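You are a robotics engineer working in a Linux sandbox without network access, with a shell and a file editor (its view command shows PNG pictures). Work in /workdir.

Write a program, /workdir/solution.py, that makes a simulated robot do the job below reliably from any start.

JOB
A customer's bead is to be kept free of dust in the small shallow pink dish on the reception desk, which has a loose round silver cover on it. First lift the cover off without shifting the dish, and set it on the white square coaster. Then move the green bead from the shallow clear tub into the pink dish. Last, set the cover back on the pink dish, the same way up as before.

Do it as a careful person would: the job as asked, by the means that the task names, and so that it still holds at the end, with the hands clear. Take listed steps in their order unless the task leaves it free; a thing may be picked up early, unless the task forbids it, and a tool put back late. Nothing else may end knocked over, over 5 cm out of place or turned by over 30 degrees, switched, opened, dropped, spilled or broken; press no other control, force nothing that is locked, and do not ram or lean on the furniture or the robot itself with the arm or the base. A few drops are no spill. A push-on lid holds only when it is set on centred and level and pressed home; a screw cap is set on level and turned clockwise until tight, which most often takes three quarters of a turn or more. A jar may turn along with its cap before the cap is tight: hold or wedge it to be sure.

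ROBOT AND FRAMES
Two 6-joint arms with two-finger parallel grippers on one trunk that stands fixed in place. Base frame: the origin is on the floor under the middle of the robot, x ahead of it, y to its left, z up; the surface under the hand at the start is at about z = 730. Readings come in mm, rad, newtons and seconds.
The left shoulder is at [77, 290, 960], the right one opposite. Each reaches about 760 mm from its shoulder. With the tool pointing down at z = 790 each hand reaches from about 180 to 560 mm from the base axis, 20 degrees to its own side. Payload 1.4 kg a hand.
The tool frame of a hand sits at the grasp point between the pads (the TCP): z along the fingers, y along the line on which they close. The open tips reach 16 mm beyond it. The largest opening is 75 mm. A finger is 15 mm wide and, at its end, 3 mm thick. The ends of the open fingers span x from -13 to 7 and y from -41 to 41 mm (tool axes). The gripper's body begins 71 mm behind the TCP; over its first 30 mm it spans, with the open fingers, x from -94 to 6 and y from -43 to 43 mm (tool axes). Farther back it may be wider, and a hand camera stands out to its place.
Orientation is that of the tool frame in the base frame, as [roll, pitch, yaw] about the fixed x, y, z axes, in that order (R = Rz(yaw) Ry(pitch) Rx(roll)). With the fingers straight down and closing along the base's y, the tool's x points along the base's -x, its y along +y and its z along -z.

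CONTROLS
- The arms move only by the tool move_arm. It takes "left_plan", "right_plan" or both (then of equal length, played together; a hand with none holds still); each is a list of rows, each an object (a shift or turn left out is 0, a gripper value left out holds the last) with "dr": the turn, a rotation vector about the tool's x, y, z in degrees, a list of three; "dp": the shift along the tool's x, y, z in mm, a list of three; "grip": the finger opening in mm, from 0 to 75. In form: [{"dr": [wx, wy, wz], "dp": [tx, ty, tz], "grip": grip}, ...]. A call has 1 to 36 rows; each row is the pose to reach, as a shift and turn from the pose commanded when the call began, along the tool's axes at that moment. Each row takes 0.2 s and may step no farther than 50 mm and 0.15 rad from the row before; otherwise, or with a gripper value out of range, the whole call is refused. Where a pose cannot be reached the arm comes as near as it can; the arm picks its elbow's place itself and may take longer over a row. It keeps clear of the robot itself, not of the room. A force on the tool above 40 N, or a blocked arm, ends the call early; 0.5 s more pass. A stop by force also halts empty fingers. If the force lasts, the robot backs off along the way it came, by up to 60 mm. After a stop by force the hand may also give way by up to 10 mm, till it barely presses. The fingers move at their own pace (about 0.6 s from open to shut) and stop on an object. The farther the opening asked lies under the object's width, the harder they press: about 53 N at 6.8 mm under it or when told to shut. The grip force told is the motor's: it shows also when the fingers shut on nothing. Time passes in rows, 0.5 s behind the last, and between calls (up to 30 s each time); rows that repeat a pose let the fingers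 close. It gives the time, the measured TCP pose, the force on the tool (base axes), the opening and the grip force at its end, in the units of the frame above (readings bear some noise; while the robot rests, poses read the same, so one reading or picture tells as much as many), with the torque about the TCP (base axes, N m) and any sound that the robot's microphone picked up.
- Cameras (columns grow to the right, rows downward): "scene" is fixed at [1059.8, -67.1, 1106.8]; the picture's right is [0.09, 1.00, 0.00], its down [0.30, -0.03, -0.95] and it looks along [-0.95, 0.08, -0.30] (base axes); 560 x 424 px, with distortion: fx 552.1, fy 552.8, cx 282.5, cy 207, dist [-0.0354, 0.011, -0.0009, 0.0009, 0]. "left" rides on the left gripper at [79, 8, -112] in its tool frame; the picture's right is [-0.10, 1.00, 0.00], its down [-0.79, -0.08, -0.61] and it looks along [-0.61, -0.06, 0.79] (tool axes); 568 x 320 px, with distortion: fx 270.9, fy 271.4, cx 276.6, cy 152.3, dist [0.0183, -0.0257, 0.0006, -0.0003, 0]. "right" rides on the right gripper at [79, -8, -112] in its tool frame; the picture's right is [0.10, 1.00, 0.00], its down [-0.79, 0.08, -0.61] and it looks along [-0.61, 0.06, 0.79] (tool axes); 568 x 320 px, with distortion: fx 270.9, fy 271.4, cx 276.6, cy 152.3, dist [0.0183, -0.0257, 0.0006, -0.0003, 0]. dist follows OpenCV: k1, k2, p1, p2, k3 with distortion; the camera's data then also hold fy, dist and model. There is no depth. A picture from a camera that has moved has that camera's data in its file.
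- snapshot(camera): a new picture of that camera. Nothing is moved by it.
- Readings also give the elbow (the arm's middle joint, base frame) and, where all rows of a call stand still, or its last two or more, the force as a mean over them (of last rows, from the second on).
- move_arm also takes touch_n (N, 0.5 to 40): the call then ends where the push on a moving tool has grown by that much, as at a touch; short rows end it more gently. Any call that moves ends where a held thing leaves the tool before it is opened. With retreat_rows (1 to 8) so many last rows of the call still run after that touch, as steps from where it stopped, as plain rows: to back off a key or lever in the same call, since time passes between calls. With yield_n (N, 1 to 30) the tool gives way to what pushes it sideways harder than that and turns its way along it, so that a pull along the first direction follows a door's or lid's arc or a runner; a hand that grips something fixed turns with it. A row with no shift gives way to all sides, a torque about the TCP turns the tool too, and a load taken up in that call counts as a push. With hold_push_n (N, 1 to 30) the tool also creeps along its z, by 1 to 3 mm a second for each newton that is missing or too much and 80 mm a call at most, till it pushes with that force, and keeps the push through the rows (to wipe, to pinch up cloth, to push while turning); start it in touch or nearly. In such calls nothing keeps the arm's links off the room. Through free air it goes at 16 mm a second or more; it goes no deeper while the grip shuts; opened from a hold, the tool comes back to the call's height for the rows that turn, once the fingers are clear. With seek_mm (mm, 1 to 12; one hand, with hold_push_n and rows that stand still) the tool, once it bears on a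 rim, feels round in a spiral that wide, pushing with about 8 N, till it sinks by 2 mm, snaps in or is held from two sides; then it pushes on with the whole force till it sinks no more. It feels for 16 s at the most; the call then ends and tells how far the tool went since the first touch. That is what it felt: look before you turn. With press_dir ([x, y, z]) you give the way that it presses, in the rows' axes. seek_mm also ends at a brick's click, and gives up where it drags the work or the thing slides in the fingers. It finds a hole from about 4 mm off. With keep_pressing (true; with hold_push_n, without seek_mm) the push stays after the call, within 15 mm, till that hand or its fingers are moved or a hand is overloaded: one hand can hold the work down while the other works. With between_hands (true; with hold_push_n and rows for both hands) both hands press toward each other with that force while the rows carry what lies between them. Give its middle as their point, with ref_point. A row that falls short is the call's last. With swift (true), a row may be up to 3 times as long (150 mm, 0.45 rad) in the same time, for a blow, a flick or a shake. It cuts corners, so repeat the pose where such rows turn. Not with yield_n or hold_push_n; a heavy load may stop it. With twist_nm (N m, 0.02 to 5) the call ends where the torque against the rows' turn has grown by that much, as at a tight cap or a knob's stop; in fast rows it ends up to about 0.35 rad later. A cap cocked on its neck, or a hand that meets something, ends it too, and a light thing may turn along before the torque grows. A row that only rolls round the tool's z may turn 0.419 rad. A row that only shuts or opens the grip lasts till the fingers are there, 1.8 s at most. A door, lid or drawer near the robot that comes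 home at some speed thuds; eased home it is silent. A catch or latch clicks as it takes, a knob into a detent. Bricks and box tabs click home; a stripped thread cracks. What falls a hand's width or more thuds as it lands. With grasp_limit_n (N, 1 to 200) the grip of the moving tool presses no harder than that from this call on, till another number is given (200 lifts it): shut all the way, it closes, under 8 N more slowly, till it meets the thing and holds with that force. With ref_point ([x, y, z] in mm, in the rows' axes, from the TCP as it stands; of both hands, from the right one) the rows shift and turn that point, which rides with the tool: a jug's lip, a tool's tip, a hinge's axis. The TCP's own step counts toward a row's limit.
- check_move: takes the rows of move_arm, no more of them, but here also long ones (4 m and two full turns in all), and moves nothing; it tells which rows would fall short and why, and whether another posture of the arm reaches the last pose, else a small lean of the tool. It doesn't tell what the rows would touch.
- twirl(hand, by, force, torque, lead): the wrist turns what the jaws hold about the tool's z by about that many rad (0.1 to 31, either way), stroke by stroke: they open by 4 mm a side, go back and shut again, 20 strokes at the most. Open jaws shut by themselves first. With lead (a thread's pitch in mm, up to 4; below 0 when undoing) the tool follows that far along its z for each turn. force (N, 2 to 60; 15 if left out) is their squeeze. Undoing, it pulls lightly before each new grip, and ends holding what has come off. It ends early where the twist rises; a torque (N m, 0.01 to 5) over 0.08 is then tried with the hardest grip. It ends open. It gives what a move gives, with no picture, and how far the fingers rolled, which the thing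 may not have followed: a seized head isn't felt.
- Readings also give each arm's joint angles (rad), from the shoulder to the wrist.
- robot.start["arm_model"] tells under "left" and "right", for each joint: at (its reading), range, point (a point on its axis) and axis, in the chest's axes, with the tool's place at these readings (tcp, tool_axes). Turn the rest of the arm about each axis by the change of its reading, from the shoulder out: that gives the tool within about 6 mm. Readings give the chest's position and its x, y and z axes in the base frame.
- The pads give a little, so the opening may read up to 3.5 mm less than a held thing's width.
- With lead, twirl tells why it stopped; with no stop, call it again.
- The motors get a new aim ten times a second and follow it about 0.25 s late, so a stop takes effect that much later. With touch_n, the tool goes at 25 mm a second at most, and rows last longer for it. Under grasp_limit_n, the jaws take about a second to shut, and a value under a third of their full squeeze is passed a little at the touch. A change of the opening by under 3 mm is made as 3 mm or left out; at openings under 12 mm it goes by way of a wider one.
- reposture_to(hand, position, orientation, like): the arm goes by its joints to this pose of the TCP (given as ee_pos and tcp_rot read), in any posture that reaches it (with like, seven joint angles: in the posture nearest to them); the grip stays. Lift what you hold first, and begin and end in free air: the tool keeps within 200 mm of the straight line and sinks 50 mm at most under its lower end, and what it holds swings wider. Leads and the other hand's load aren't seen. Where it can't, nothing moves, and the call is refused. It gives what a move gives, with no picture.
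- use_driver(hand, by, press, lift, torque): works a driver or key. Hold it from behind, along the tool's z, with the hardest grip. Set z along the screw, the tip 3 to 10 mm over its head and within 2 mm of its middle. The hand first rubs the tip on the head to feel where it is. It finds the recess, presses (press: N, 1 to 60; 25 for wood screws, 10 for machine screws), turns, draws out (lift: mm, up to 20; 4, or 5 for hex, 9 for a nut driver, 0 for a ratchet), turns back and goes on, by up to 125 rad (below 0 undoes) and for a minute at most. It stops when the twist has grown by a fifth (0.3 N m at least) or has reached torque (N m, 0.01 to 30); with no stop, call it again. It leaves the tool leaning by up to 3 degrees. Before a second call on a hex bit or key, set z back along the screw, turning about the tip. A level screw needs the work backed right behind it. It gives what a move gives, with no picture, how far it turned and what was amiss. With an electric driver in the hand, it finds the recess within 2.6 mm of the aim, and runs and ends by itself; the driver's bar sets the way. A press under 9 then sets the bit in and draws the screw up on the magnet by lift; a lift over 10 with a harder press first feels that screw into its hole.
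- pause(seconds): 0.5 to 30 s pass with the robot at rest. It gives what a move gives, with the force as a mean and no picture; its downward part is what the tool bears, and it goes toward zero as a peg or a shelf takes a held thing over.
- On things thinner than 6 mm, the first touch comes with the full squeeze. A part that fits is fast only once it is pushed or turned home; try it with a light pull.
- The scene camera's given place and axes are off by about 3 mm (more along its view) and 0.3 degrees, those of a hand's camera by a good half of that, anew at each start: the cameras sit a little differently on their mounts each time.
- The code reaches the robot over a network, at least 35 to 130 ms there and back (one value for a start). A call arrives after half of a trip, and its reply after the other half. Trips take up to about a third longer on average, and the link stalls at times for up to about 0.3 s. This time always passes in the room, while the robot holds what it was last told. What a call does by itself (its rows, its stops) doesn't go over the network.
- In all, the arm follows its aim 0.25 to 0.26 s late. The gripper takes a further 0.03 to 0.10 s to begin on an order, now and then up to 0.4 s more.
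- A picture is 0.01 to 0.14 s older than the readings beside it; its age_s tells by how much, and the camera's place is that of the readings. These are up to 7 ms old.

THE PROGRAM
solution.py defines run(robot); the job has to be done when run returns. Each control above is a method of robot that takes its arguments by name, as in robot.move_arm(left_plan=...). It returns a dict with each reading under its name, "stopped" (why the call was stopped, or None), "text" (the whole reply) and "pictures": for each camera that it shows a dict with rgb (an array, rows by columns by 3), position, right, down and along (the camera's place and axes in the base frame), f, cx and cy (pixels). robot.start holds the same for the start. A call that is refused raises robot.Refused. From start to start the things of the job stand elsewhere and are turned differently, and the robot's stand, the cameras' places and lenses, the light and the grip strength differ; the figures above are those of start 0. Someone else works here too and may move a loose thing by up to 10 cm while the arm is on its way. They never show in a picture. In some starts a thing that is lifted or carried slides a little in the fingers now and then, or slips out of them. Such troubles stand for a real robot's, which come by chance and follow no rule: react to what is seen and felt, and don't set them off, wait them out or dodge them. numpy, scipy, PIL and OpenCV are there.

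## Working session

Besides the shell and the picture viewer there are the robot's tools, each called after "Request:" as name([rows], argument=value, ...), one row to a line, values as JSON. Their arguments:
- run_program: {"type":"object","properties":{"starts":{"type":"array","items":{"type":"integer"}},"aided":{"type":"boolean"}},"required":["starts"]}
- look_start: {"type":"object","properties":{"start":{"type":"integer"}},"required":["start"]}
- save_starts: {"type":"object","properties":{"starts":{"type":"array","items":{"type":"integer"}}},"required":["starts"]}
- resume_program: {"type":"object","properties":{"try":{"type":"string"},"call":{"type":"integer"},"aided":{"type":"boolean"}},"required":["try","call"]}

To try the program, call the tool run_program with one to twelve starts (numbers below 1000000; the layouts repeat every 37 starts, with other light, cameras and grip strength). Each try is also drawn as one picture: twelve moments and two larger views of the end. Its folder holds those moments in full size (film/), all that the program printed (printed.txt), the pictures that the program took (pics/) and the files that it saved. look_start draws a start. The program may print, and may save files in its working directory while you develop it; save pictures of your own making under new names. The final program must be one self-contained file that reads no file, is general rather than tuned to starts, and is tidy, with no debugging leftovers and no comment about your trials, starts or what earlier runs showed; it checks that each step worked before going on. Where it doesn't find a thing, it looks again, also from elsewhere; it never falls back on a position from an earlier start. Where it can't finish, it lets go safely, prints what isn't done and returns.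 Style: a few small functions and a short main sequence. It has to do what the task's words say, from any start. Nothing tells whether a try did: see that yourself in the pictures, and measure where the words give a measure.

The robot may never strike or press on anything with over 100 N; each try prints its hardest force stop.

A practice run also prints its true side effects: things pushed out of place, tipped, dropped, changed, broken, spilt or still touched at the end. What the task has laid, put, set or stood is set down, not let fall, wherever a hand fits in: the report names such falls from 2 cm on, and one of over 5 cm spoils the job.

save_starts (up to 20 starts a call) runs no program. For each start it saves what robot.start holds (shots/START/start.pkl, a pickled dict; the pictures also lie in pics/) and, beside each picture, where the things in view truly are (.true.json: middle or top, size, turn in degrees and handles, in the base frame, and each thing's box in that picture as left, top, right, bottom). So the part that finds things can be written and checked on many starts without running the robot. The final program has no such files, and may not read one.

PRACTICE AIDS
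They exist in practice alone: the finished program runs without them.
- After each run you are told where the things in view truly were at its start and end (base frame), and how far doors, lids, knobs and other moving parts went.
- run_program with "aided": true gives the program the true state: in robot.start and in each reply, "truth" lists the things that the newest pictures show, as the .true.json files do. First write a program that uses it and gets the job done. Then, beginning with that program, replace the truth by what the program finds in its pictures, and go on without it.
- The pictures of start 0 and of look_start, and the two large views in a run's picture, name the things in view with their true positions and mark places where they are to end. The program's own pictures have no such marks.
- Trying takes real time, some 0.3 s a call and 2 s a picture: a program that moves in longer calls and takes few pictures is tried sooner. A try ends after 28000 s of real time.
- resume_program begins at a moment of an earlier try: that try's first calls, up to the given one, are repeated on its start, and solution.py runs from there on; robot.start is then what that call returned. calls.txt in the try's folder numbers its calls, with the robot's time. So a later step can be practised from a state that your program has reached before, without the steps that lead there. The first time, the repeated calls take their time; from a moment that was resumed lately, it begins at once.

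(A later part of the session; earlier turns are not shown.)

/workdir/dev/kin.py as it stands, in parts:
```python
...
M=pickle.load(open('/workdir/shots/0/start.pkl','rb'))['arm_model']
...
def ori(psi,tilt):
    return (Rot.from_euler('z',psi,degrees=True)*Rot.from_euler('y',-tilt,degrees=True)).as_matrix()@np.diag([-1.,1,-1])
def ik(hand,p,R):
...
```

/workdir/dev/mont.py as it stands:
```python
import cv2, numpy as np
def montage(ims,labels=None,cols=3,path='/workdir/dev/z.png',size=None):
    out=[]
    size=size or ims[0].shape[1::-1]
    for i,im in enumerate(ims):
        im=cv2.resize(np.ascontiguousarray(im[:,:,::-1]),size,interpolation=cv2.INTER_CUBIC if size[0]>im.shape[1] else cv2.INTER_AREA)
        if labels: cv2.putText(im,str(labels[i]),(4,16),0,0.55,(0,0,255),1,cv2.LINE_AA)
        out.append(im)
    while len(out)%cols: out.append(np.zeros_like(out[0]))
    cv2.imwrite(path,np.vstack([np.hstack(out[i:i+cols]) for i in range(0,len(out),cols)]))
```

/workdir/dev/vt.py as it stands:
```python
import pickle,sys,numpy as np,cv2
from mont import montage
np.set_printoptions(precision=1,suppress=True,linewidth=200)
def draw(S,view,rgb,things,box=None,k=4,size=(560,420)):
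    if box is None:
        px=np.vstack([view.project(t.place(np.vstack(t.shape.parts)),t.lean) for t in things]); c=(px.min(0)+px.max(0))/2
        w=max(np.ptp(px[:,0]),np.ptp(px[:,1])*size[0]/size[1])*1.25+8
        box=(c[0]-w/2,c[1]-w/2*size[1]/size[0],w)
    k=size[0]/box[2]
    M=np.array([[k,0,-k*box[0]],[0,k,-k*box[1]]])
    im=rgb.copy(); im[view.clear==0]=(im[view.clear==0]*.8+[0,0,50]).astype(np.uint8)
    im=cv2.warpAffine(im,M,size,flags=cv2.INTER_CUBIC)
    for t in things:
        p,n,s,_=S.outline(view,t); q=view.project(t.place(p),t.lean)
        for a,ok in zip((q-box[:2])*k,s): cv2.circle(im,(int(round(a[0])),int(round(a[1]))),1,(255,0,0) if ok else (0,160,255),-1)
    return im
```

```bash
cd /workdir/dev; cat t2.py; echo ------; cat t3.py; echo -----; cat calf.py; echo ----; cat kin.py; nproc; free -g
```

```text
from vt import *
import glob
from mk import *
SH={'cover':COVER,'dish':DISH,'bead':BEAD,'coaster':COASTER}
rng=np.random.default_rng(0)
def F(v,l,n,**k):
    t=l['truth'][n]; g=Sighting(SH[n],t[:3]+np.r_[rng.uniform(-5,5,2),0],t[3]*DEG)
    if 'lean' in k: v.lean=k['lean']; v.lean_doubt=k['lean_doubt']
    f=locate(v,[g],24,z_doubt=8,least=.15)
    if f is None: f=replace(g,foot=g.foot*0+t[:3]+50)
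    return f,f.foot-t[:3]
def hide(v,c): v.hide(v.project(c.place(np.vstack(c.shape.parts+([rings((34,0))] if c.shape is COVER else []))),c.lean))
def s(x): return '['+' '.join('%4.1f'%a for a in x)+']'
for f in sorted(glob.glob('../runs/006*/log.pkl')):
    L={l['tag']:l for l in pickle.load(open(f,'rb'))}; print(f[12:-8]); rel=[]; zl=[]; mm=[]
    for tag in ['c1_far','c1_hover','c1_at','c1_lift','p2_far','p2_hover','p2_down','p2_after']:
        if tag not in L: continue
        l=L[tag]; v=mkview(l); c,ec=F(v,l,'cover'); hide(v,c); d,ed=F(v,l,'dish',lean=c.lean,lean_doubt=.3*DEG); rel.append(s(ed-ec)); mm.append('%.2f/%.2f'%(c.match,d.match))
        if tag in('c1_far','c1_at','p2_after'): zl.append('%s z%.1f'%(s(c.lean/DEG),ec[2]))
    print('  dish-cover',*rel); print('  match',*mm)
    for tag in ['p1_after','c2_far','c2_at']:
        if tag not in L: continue
        l=L[tag]; v=mkview(l); c,ec=F(v,l,'cover'); zl.append('c %s z%.1f m%.2f'%(s(c.lean/DEG),ec[2],c.match))
    print('  left',*zl); zl=[]
    if 'rdish' not in L: continue
    l=L['rdish']; d,e=F(mkview(l),l,'dish'); zl.append('rdish %s z%.1f'%(s(d.lean/DEG),e[2]))
    for tag in ['b_far','b_hover','b_at']:
        b,e=F(mkview(L[tag]),L[tag],'bead',lean=d.lean,lean_doubt=.1*DEG); zl.append('%s%s y%.0f m%.2f'%(tag[1:],s(e),b.yaw/DEG-L[tag]['truth']['bead'][3],b.match))
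    l=L['pb_after']; d,e=F(mkview(l),l,'dish'); b,eb=F(mkview(l),l,'bead',lean=d.lean,lean_doubt=.1*DEG); zl.append('bead-dish %s'%s(eb-e))
    print('  right',*zl)
------
from vt import *
import p1_vision as S
from mk import *
COVER.match=0.1
ims=[];lab=[]
for s,tag in [(9,'c1_far'),(9,'c1_at'),(9,'c2_far'),(9,'p2_down'),(18,'c1_far'),(13,'c1_at'),(2,'c1_lift'),(4,'c1_at')]:
    l={l['tag']:l for l in pickle.load(open(f'../runs/006_start{s}/log.pkl','rb'))}[tag]
    v=mkview(l); t=l['truth']['cover']; f=locate(v,[Sighting(COVER,t[:3])],24,z_doubt=8)
    print(s,tag,f.foot-t[:3],f.lean/DEG,round(f.match,2),round(f.score,2))
    ims.append(draw(S,v,l['pic']['rgb'],[f],size=(400,330))); lab.append((s,tag))
montage(ims,lab,cols=4)
-----
from vt import *
import p1_vision as S, glob
from p1_vision import *
from scipy.optimize import least_squares
def finger(x,w,s):
    return np.array([[x[0],w+x[7],x[1]],[x[0],w+x[2],x[1]],[x[3],w+x[7],x[1]],[x[3],w+x[2],x[1]],[x[0]+1,w+x[7],-4],[x[0]+1,w+x[4],-4],[x[5],w+x[7],-4],[x[5],w+x[6],-4]])*[1,s,1]
x0=np.array([2,16,3,-5,8,-18,8,0.])
P=[]
for s in range(40):
    d=pickle.load(open(f'../shots/{s}/start.pkl','rb'))
    for h in('left','right'): P.append((d['pictures'][h],np.array(d[h+'_ee_pos']),Rotation.from_euler('xyz',d[h+'_tcp_rot']).as_matrix(),d[h+'_opening']/2,h))
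X=x0.copy()
for it in range(3):
    D=[]
    for p,tcp,R,w,h in P:
        v=View(p); sh=Shape('f','dark',.1,.5,[finger(X,w,s)@R.T for s in(-1,1)]); g=Sighting(sh,tcp)
        f=fit(v,g,g.vector(),np.r_[3,3,3,[1e-4]*5],5)
        pt,n,s,o=outline(v,f); q=v.project(f.place(pt)); e,st=edges(v,sh,q,n,o,3); ok=(st>2)&((pt@R)[:,2]>-3)
        D.append((v,f,tcp,R,w,(q+e[:,None]*n)[ok],n[ok],o[ok],h))
    def r1(x,y,i):
        v,f,tcp,R,w,e,n,o,h=D[i]; out=np.zeros(len(e))
        for k,s in enumerate((-1,1)):
            q=v.project(tcp+(finger(x,w,s)+y)@R.T).astype(np.float32); hull=cv2.convexHull(q)
            q=v.project(tcp+(finger(x,w,s)+y)@R.T); idx=cv2.convexHull(q.astype(np.float32),returnPoints=False).ravel(); a=q[idx]; b=np.roll(a,-1,0); nn=(b-a)[:,::-1]*[1,-1]; nn/=np.linalg.norm(nn,axis=1)[:,None]
            out[o==k]=((e[o==k][:,None]-a)*nn).sum(2).max(1) if (o==k).any() else 0
        return np.r_[out,y/3]
    res=lambda x: np.concatenate([r1(x[:8],x[8+3*i:11+3*i],i) for i in range(len(D))]+[(x[:8]-x0)*[1,30,1,1,1,.3,.3,30]])
    Z=np.r_[X,np.concatenate([(d[1].foot-d[2])@d[3] for d in D])]
    n=[len(d[5])+3 for d in D]; o=np.r_[0,np.cumsum(n)]; sp=np.zeros((o[-1]+8,len(Z))); sp[:,:8]=1
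    for i in range(len(D)): sp[o[i]:o[i+1],8+3*i:11+3*i]=1
    r=least_squares(res,Z,jac_sparsity=sp,loss='soft_l1',f_scale=.4,max_nfev=25); X=r.x[:8]; Y=r.x[8:].reshape(-1,3)
    print(np.round(X,2).tolist(),'mad',np.median(abs(r.fun)),'mean',Y[::2].mean(0),Y[1::2].mean(0),'sd',Y.std(0),'max',abs(Y).max(0),'match',np.percentile([d[1].match for d in D],[0,10,50])*100)
ims=[]
for i in (26,27,18,4):
    v,f=D[i][:2]; ims.append(draw(S,v,P[i][0]['rgb'],[f],box=(185,95,200),size=(800,300)))
montage(ims,cols=2)
----
import numpy as np, pickle
from scipy.spatial.transform import Rotation as Rot
from scipy.optimize import least_squares
M=pickle.load(open('/workdir/shots/0/start.pkl','rb'))['arm_model']
def fk(hand,q,M=M):
    m=M[hand]; R=np.eye(3); t=np.zeros(3); pts=[]
    for i in range(7):
        a=np.array(m['axis'][i]); p=np.array(m['point'][i])
        pts.append(R@p+t+[0,0,960])
        Ri=Rot.from_rotvec(a*(q[i]-m['at'][i])).as_matrix()
        t=t+R@(p-Ri@p); R=R@Ri
    return R@np.array(m['tcp'])+t+[0,0,960], R@np.array(m['tool_axes']).T, pts
def ori(psi,tilt):
    return (Rot.from_euler('z',psi,degrees=True)*Rot.from_euler('y',-tilt,degrees=True)).as_matrix()@np.diag([-1.,1,-1])
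def ik(hand,p,R):
    m=M[hand]; idx=[0,1,3,4,5,6]
    lo=np.array(m['range'])[idx,0]; hi=np.array(m['range'])[idx,1]
    def f(x):
        q=np.zeros(7); q[idx]=x
        pp,RR,_=fk(hand,q)
        return np.r_[pp-p,300*Rot.from_matrix(RR@R.T).as_rotvec()]
    r=least_squares(f,np.array(m['at'])[idx],bounds=(lo,hi))
    return r.x,np.linalg.norm(r.fun)
if __name__=='__main__':
    np.set_printoptions(precision=2,suppress=True)
    for z in [755,780,860]:
      for tilt in [0,10,15,20,25,30,40,50]:
        ok=[r for r in range(150,760,10) if ik('left',np.array([60+r*.8,300-r*.6,z]),ori(-36.87,tilt))[1]<.5]
        print(z,tilt,ok[0],ok[-1],ik('left',np.array([60+500*.8,300-500*.6,z]),ori(-36.87,tilt))[0])
2
               total        used        free      shared  buff/cache   available
Mem:               3           0           3           0           0           3
Swap:              0           0           0
```

View /workdir/dev/scenes0.png

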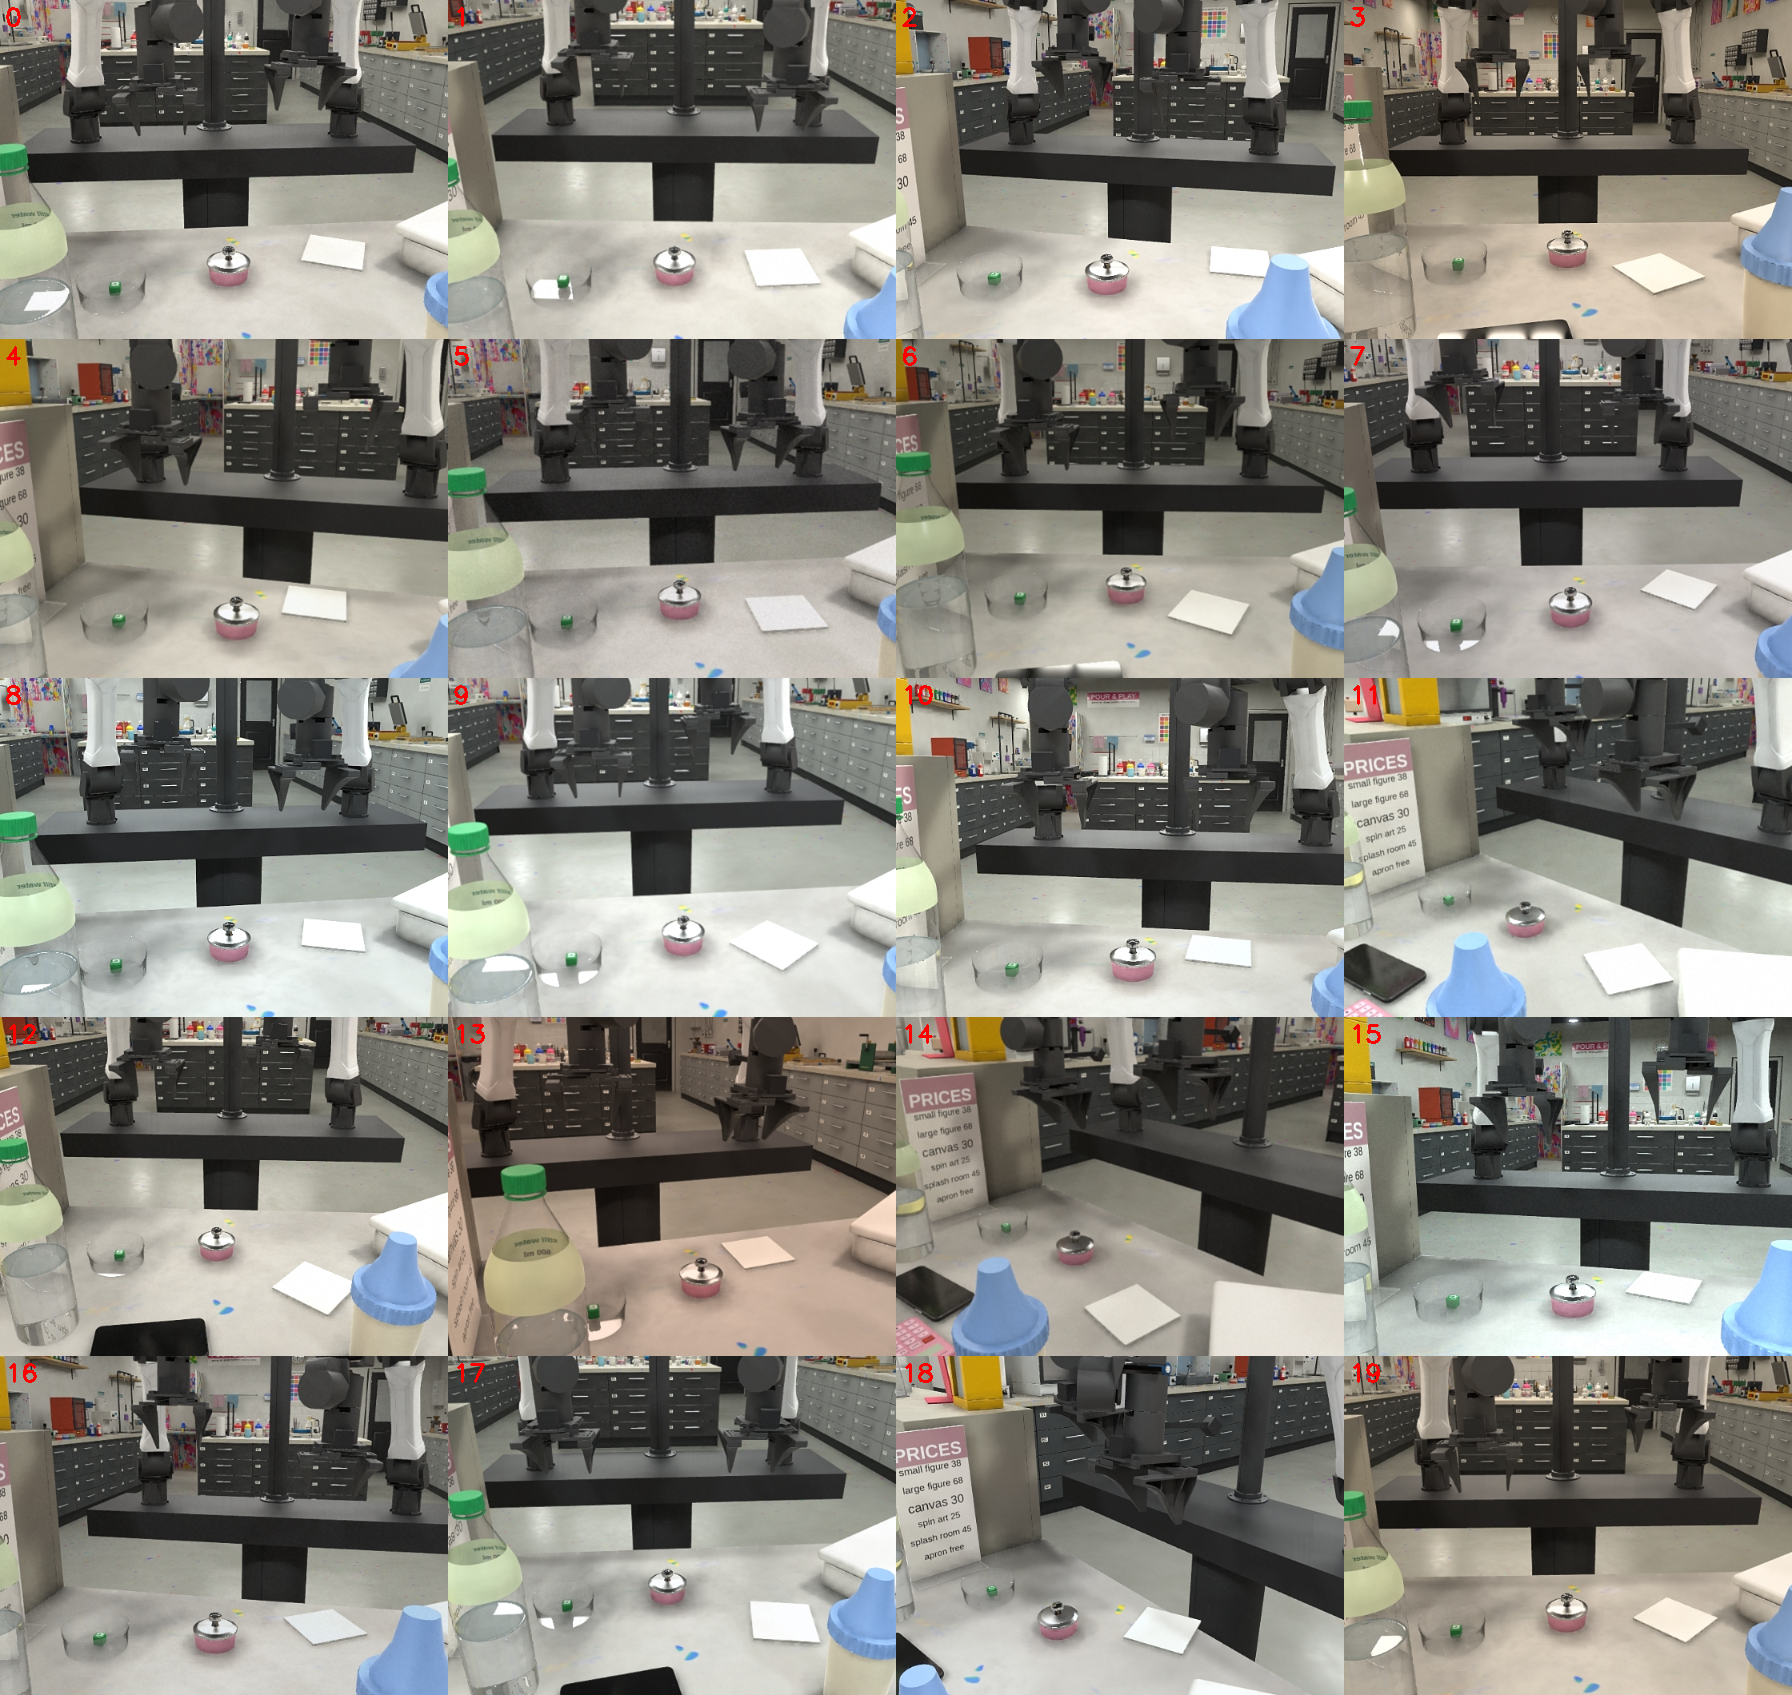

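```bash
cd /workdir/dev; cat > m1.py <<'E'
from vt import *
L=pickle.load(open(f'../runs/006_start{sys.argv[1]}/log.pkl','rb'))
L=[l for l in L if l['cam']!='scene']
montage([l['pic']['rgb'] for l in L],[l['tag'] for l in L],cols=5,size=(384,216))
E
python3 m1.py 27
```

```text
(no output)
```

View /workdir/dev/z.png

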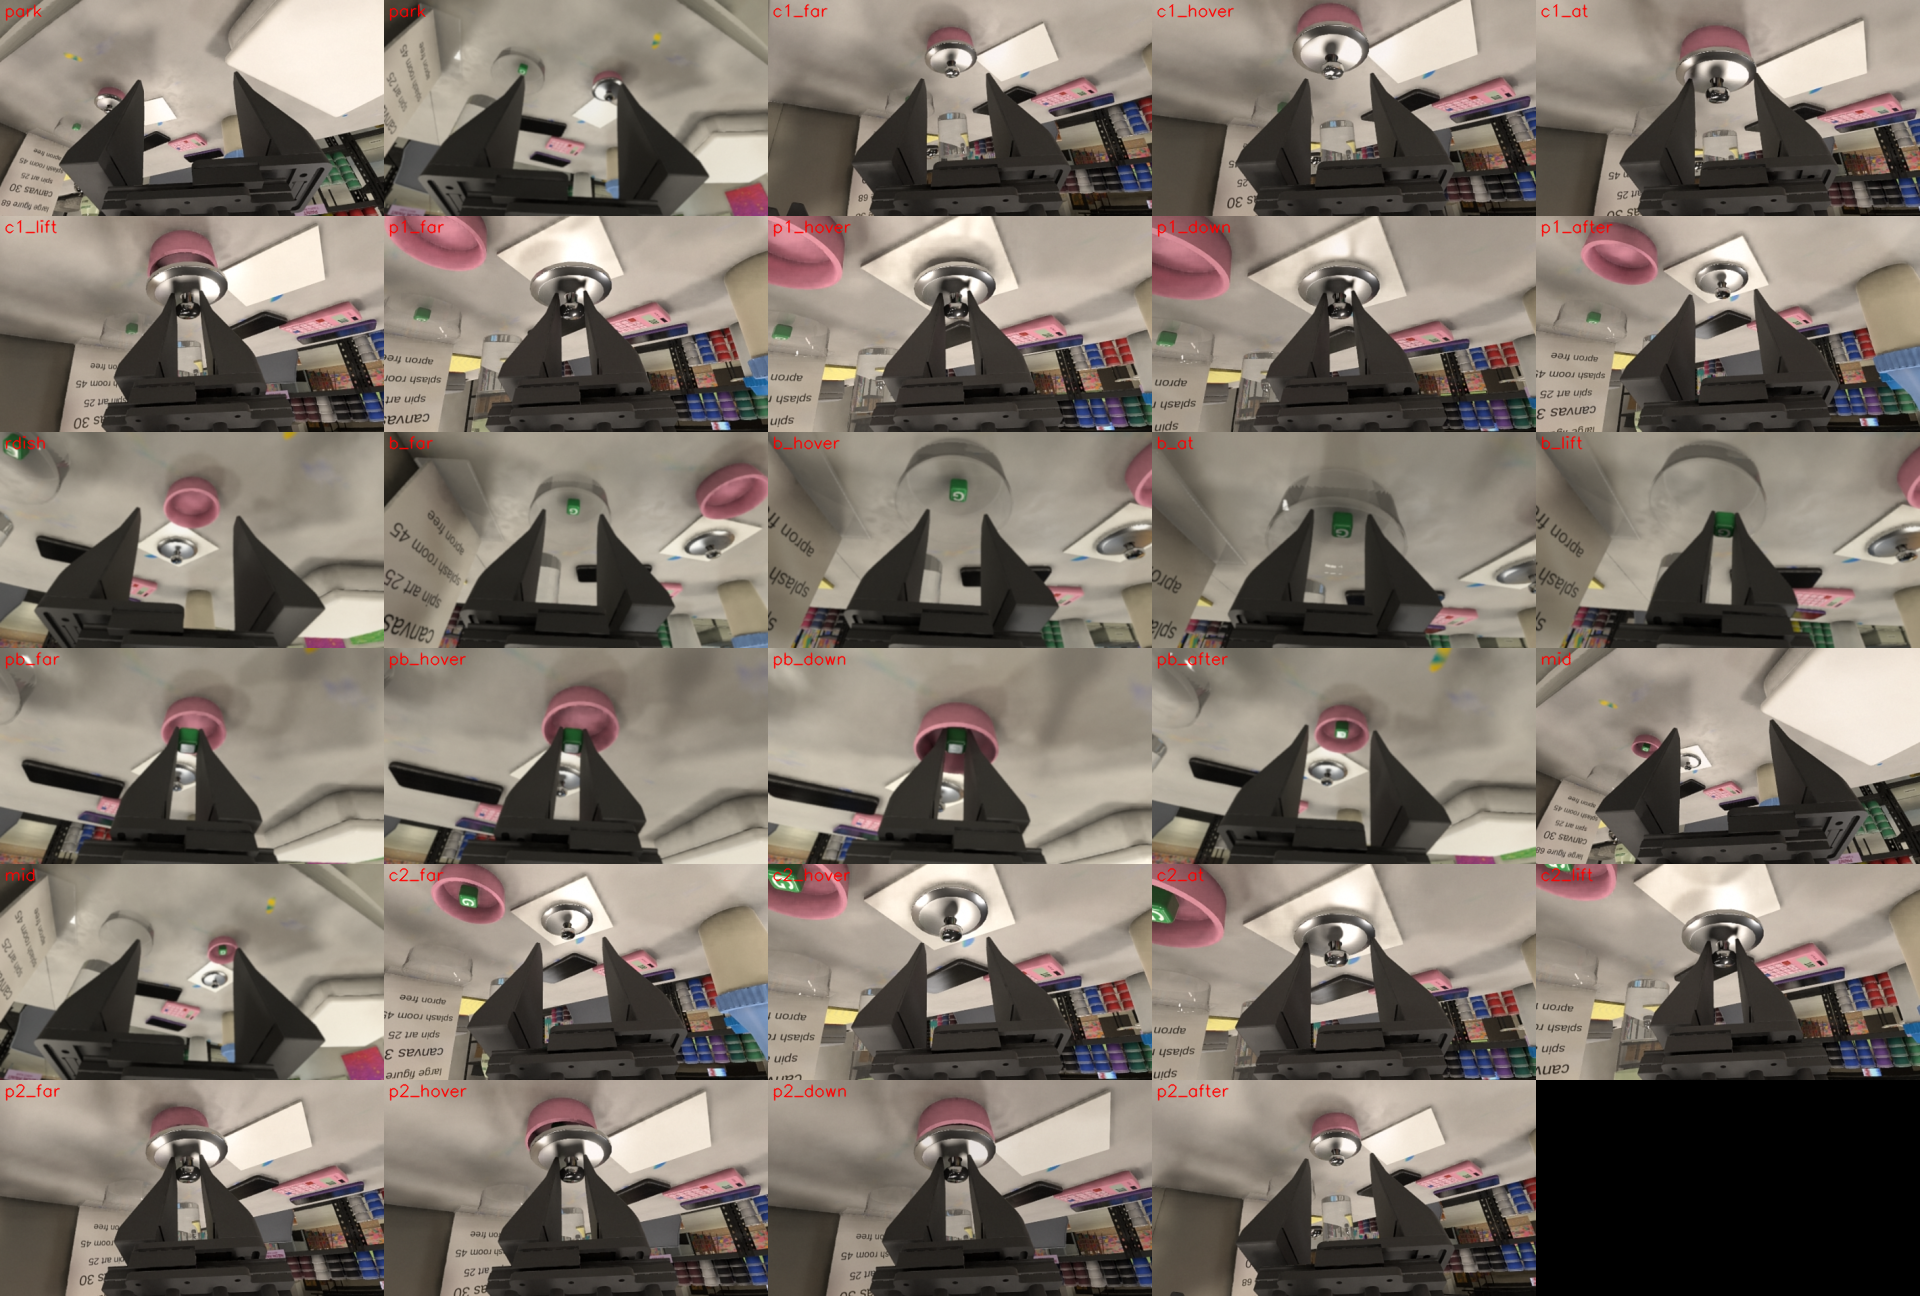

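```bash
cd /workdir/dev; python3 - <<'E'
import json,glob,pickle,numpy as np
from kin import *
np.set_printoptions(precision=2,suppress=True,linewidth=200)
for k in ('at','range','axis','point'): print(k,np.array(M['left'][k]).tolist())
print(M['left']['tcp'],M['left']['tool_axes'])
d=json.load(open(glob.glob('../shots/0/pics/*scene*.true.json')[0]))
for t in (d if isinstance(d,list) else d['things']): print(t)
for r in (500,540,560,570,580): print(r,ik('left',np.array([60+r*.8,300-r*.6,765]),ori(-36.87,22)))
E
```

```text
at [0.53058, 0.25429, 0.0, 1.52786, 1.36101, 1.56347, 0.52761]
range [[-2.58309, 3.01942], [-1.53589, 2.05949], [0.0, 0.0], [0.03491, 3.05433], [-1.53589, 1.53589], [0.03491, 3.10669], [-2.05949, 2.05949]]
axis [[0.0, 0.0, -1.0], [0.5061, 0.8625, 0.0], [0.0, 0.0, 0.0], [0.5061, 0.8625, 0.0], [0.5061, 0.8625, 0.0], [0.8625, -0.5061, -0.0016], [0.0051, 0.0056, 1.0]]
point [[60.0, 300.0, -40.9], [77.2, 289.9, 0.0], [77.2, 289.9, 0.0], [134.5, 256.2, 255.5], [352.0, 128.6, 262.8], [386.0, 108.7, 188.7], [351.7, 128.5, 153.5]]
[307.0, 127.9, 22.7] [[-1.0, 0.003, 0.0051], [0.003, 1.0, -0.0056], [-0.0051, -0.0056, -1.0]]
{'name': 'plug', 'centre': [450.0, -10.0, 766.0], 'size': [68.0, 68.0, 27.0], 'yaw': -90.0, 'tilt': 0, 'foot_top_z': [752.0, 779.0], 'handles': [[450.0, -10.0, 775.0]], 'box': [258, 308, 313, 343]}
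{'name': 'blank coaster', 'centre': [391.0, 181.0, 732.0], 'size': [100.0, 100.0, 4.0], 'yaw': 66.0, 'tilt': 0, 'foot_top_z': [730.0, 734.0], 'box': [376, 293, 457, 340]}
{'name': 'letter bead', 'centre': [490.0, -180.0, 742.0], 'size': [16.0, 16.0, 16.0], 'yaw': -90.0, 'tilt': 0, 'foot_top_z': [734.0, 750.0], 'box': [136, 352, 152, 370]}
{'name': 'resin mould', 'centre': [450.0, -10.0, 741.0], 'size': [64.0, 62.0, 22.0], 'yaw': -90.0, 'tilt': 0, 'foot_top_z': [730.0, 752.0], 'box': [261, 322, 311, 358]}
{'name': 'lidded tub', 'centre': [494.0, -184.0, 749.0], 'size': [98.0, 98.0, 37.0], 'yaw': -90.0, 'tilt': 0, 'foot_top_z': [730.0, 767.0], 'box': [95, 322, 183, 396]}
{'name': 'price stand', 'centre': [520.0, -323.0, 880.0], 'size': [150.0, 60.0, 300.0], 'yaw': -178.0, 'tilt': 0, 'foot_top_z': [730.0, 1030.0], 'box': [-9, 157, 25, 369]}
{'name': 'lid', 'centre': [659.0, -234.0, 993.0], 'size': [34.0, 34.0, 16.0], 'yaw': -90.0, 'tilt': 0, 'foot_top_z': [985.0, 1001.0], 'box': [-9, 179, 35, 214]}
{'name': 'water bottle', 'centre': [659.0, -234.0, 864.0], 'size': [84.0, 84.0, 268.0], 'yaw': -90.0, 'tilt': 0, 'foot_top_z': [730.0, 998.0], 'box': [-9, 206, 99, 426]}
{'name': 'drink flask lid', 'centre': [712.0, 207.0, 878.0], 'size': [88.0, 88.0, 80.0], 'yaw': -90.0, 'tilt': 0, 'foot_top_z': [838.0, 918.0], 'box': [529, 323, 574, 417]}
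{'name': 'mobile phone', 'centre': [686.0, -83.0, 734.0], 'size': [73.0, 152.0, 9.0], 'yaw': 10.0, 'tilt': 0, 'foot_top_z': [730.0, 739.0]}
{'name': 'craft case lid', 'centre': [498.0, 469.0, 791.0], 'handles': [[356.0, 380.0, 789.0]], 'moves': 'turns', 'axis': [-0.53, 0.85, 0.0], 'pivot': [644.0, 561.0, 781.0], 'now': -0.0, 'shut_open': [0.0, 115.0], 'box': [493, 244, 575, 324]}
500 (array([ 0.64,  0.91,  1.39,  0.46,  1.57, -0.  ]), np.float64(6.148275404255758e-13))
540 (array([ 0.64,  1.07,  1.07,  0.62,  1.57, -0.  ]), np.float64(1.3468609034336555e-12))
560 (array([ 0.64,  1.19,  0.85,  0.73,  1.57, -0.  ]), np.float64(1.5985255202994003e-12))
570 (array([ 0.64,  1.26,  0.7 ,  0.8 ,  1.57, -0.  ]), np.float64(2.485658631044251e-12))
580 (array([ 0.64,  1.37,  0.47,  0.91,  1.57, -0.  ]), np.float64(7.116666083420765e-13))
```

```bash
cd /workdir/dev; python3 - <<'E'
import json,glob,pickle,numpy as np
np.set_printoptions(precision=0,suppress=True,linewidth=200)
for s in range(37):
    T={}
    for f in glob.glob(f'../shots/{s}/pics/*.true.json'):
        d=json.load(open(f))
        for t in (d if isinstance(d,list) else d['things']): T[t['name']]=t
    if s==0: print({k:(v.get('size'),v.get('foot_top_z')) for k,v in T.items()})
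    c=T.get('craft case'); 
    out=[s,'dish',T['resin mould']['centre'][:2],'coaster',T['blank coaster']['centre'][:2]]
    if c:
        a=np.radians(c['yaw']); R=np.array([[np.cos(a),-np.sin(a)],[np.sin(a),np.cos(a)]])
        def dist(p): return np.linalg.norm(np.maximum(abs((np.array(p)-c['centre'][:2])@R)-np.array(c['size'][:2])/2,0))
        p=np.array(T['blank coaster']['centre'][:2]); u=p-[60,300]; u=u/np.linalg.norm(u)
        out+=['case',c['centre'],c['yaw'],'d',np.array([dist(p-k*u) for k in (0,60,130,200)])]
    print(*out)
E
```

```text
{'plug': ([68.0, 68.0, 27.0], [752.0, 779.0]), 'blank coaster': ([100.0, 100.0, 4.0], [730.0, 734.0]), 'letter bead': ([16.0, 16.0, 16.0], [734.0, 750.0]), 'resin mould': ([64.0, 62.0, 22.0], [730.0, 752.0]), 'lidded tub': ([98.0, 98.0, 37.0], [730.0, 767.0]), 'price stand': ([150.0, 60.0, 300.0], [730.0, 1030.0]), 'lid': ([34.0, 34.0, 16.0], [985.0, 1001.0]), 'water bottle': ([84.0, 84.0, 268.0], [730.0, 998.0]), 'drink flask lid': ([88.0, 88.0, 80.0], [838.0, 918.0]), 'mobile phone': ([73.0, 152.0, 9.0], [730.0, 739.0]), 'craft case lid': (None, None)}
0 dish [450.0, -10.0] coaster [391.0, 181.0]
1 dish [500.0, -10.0] coaster [477.0, 164.0] case [548.0, 469.0, 755.0] -58.0 d [103. 103. 140. 185.]
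2 dish [500.0, 40.0] coaster [378.0, 244.0]
3 dish [500.0, -10.0] coaster [552.0, 128.0]
4 dish [450.0, -10.0] coaster [344.0, 102.0]
5 dish [450.0, -60.0] coaster [479.0, 101.0] case [498.0, 419.0, 755.0] -58.0 d [126.  90.  91. 127.]
6 dish [450.0, -10.0] coaster [500.0, 122.0]
7 dish [500.0, 40.0] coaster [419.0, 234.0]
8 dish [450.0, -60.0] coaster [418.0, 122.0] case [498.0, 419.0, 755.0] -58.0 d [ 96.  95. 128. 165.]
9 dish [550.0, -10.0] coaster [565.0, 134.0]
10 dish [450.0, -60.0] coaster [361.0, 73.0] case [498.0, 419.0, 755.0] -58.0 d [160. 159. 181. 206.]
11 dish [500.0, 40.0] coaster [482.0, 237.0] case [548.0, 519.0, 755.0] -58.0 d [ 80.  91. 139. 193.]
12 dish [500.0, -10.0] coaster [598.0, 156.0]
13 dish [500.0, 40.0] coaster [415.0, 175.0]
14 dish [450.0, -60.0] coaster [495.0, 123.0]
15 dish [450.0, -10.0] coaster [346.0, 121.0]
16 dish [500.0, -60.0] coaster [414.0, 107.0] case [548.0, 419.0, 755.0] -58.0 d [128. 144. 178. 212.]
17 dish [450.0, -10.0] coaster [543.0, 171.0] case [498.0, 469.0, 755.0] -58.0 d [142.  98.  64.  91.]
18 dish [450.0, -10.0] coaster [318.0, 105.0]
19 dish [450.0, -10.0] coaster [450.0, 169.0]
20 dish [450.0, -10.0] coaster [551.0, 79.0] case [498.0, 469.0, 755.0] -58.0 d [224. 177. 135. 122.]
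21 dish [500.0, 40.0] coaster [446.0, 200.0] case [548.0, 519.0, 755.0] -58.0 d [122. 137. 180. 228.]
22 dish [500.0, -10.0] coaster [578.0, 130.0]
23 dish [450.0, -60.0] coaster [535.0, 79.0]
24 dish [450.0, -10.0] coaster [329.0, 81.0]
25 dish [450.0, -10.0] coaster [336.0, 87.0]
26 dish [450.0, -10.0] coaster [518.0, 154.0] case [498.0, 469.0, 755.0] -58.0 d [143. 100.  82. 114.]
27 dish [450.0, -60.0] coaster [552.0, -16.0] case [498.0, 419.0, 755.0] -58.0 d [263. 213. 163. 133.]
28 dish [450.0, -60.0] coaster [407.0, 101.0] case [498.0, 419.0, 755.0] -58.0 d [118. 114. 142. 175.]
29 dish [450.0, -10.0] coaster [356.0, 178.0] case [498.0, 469.0, 755.0] -58.0 d [116. 145. 185. 226.]
30 dish [450.0, -60.0] coaster [485.0, 66.0] case [498.0, 419.0, 755.0] -58.0 d [161. 122. 106. 131.]
31 dish [450.0, -10.0] coaster [332.0, 188.0] case [498.0, 470.0, 755.0] -58.0 d [126. 160. 201. 242.]
32 dish [450.0, -60.0] coaster [324.0, 55.0] case [498.0, 419.0, 755.0] -58.0 d [193. 193. 209. 228.]
33 dish [450.0, -10.0] coaster [362.0, 138.0] case [498.0, 469.0, 755.0] -58.0 d [146. 157. 190. 225.]
34 dish [450.0, -60.0] coaster [387.0, 124.0] case [498.0, 419.0, 755.0] -58.0 d [102. 115. 150. 185.]
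35 dish [450.0, -10.0] coaster [334.0, 103.0]
36 dish [450.0, -10.0] coaster [524.0, 143.0]
```

```bash
cd /workdir/dev; python3 - <<'E'
import pickle,glob,numpy as np
np.set_printoptions(precision=2,suppress=True,linewidth=200)
for f in sorted(glob.glob('../runs/006*/log.pkl'))[:4]:
    L=pickle.load(open(f,'rb'))
    for side in('left','right'):
        P=np.array([np.r_[(np.array(l['pic']['position'])-l['pinch'])@l['axes'],57.3*np.array(l['pic']['along'])@l['axes']] for l in L if l['cam']==side])
        print(side,np.median(P,0),abs(P-np.median(P,0)).max(0))
print({k:v for k,v in L[0]['pic'].items() if k!='rgb'})
L=pickle.load(open('../runs/006_start18/log.pkl','rb'))
for l in L: print(l['tag'],l['pinch'],l['opening'],l['truth']['cover'],l['truth']['dish'])
E
cat ../runs/006_start18/printed.txt; tail -12 ../runs/006_start18/calls.txt | cut -c1-250
```

```text
left [  80.3     7.92 -123.51  -34.87   -3.39   45.34] [1.03 0.37 0.26 0.11 0.06 0.09]
right [  80.68   -8.71 -122.94  -34.91    3.49   45.3 ] [0.81 0.39 0.41 0.08 0.1  0.06]
left [  80.45    7.38 -123.63  -34.9    -3.46   45.32] [1.27 0.37 0.4  0.07 0.1  0.05]
right [  81.68   -7.27 -123.31  -34.88    3.36   45.33] [0.21 0.72 0.24 0.06 0.09 0.05]
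left [  80.6     8.09 -124.06  -34.89   -3.42   45.32] [0.63 0.43 0.9  0.29 0.1  0.23]
right [  79.59   -7.9  -122.72  -34.84    3.47   45.36] [0.24 0.75 0.3  0.04 0.11 0.03]
left [  80.86    7.84 -123.78  -34.89   -3.52   45.32] [0.44 0.46 0.23 0.05 0.08 0.04]
right [  80.4    -6.85 -122.91  -34.93    3.28   45.3 ] [0. 0. 0. 0. 0. 0.]
{'position': array([ 231.6,  239. , 1020.1]), 'right': array([0.46, 0.89, 0.02]), 'down': array([ 0.53, -0.3 ,  0.8 ]), 'along': array([ 0.71, -0.36, -0.6 ]), 'f': 270.9, 'cx': 276.6, 'cy': 152.3, 'fy': 271.4, 'dist': array([ 0.02, -0.03,  0.  , -0.  ,  0.  ]), 'model': 'radial', 'age_s': 0.038}
park [330.92 189.75 922.28] 75.0 [450. -10. 752. -90.   0.] [450. -10. 730. -90.   0.]
park [ 331.14 -189.94  921.69] 75.0 [450. -10. 752. -90.   0.] [450. -10. 730. -90.   0.]
park [330.92 189.75 922.28] 75.0 [450. -10. 752. -90.   0.] [450. -10. 730. -90.   0.]
c1_far [409.95  21.02 848.17] 50.0 [450. -10. 752. -90.   0.] [450. -10. 730. -90.   0.]
c1_hover [449.89 -10.13 796.41] 50.0 [450. -10. 752. -90.   0.] [450. -10. 730. -90.   0.]
c1_at [449.94 -10.06 774.31] 50.0 [450. -10. 752. -90.   0.] [450. -10. 730. -90.   0.]
c1_lift [449.55  -7.11 792.55] 20.0 [443. -13. 769. -91.   2.] [448. -12. 730. -90.   0.]
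p1_far [297.82 119.45 798.09] 0.0 [ 413.    6.  723. -100.   43.] [448. -13. 730. -90.   0.]
p1_hover [318.99 105.1  763.41] 0.0 [ 413.    6.  723. -100.   43.] [448. -13. 730. -90.   0.]
lost [318.99 105.1  763.41] 0.0 [ 413.    6.  723. -100.   43.] [448. -13. 730. -90.   0.]
lost [329.3  188.81 919.36] 75.0 [ 413.    6.  723. -100.   43.] [448. -13. 730. -90.   0.]
c1 open 20.0 20.0 true-pinch [-6.5 -5.9 -1. ] 2.0
p1 0.0 true-pinch [ 94.  -99.1 -17.9] 43.0
lost
26 36.2 s move_arm
27 44.0 s move_arm
28 45.2 s move_arm
29 45.2 s snapshot
30 48.4 s move_arm
31 49.6 s move_arm
32 50.8 s move_arm
33 50.8 s snapshot
34 50.9 s snapshot
35 53.5 s move_arm
36 54.9 s move_arm
37 54.9 s snapshot
```

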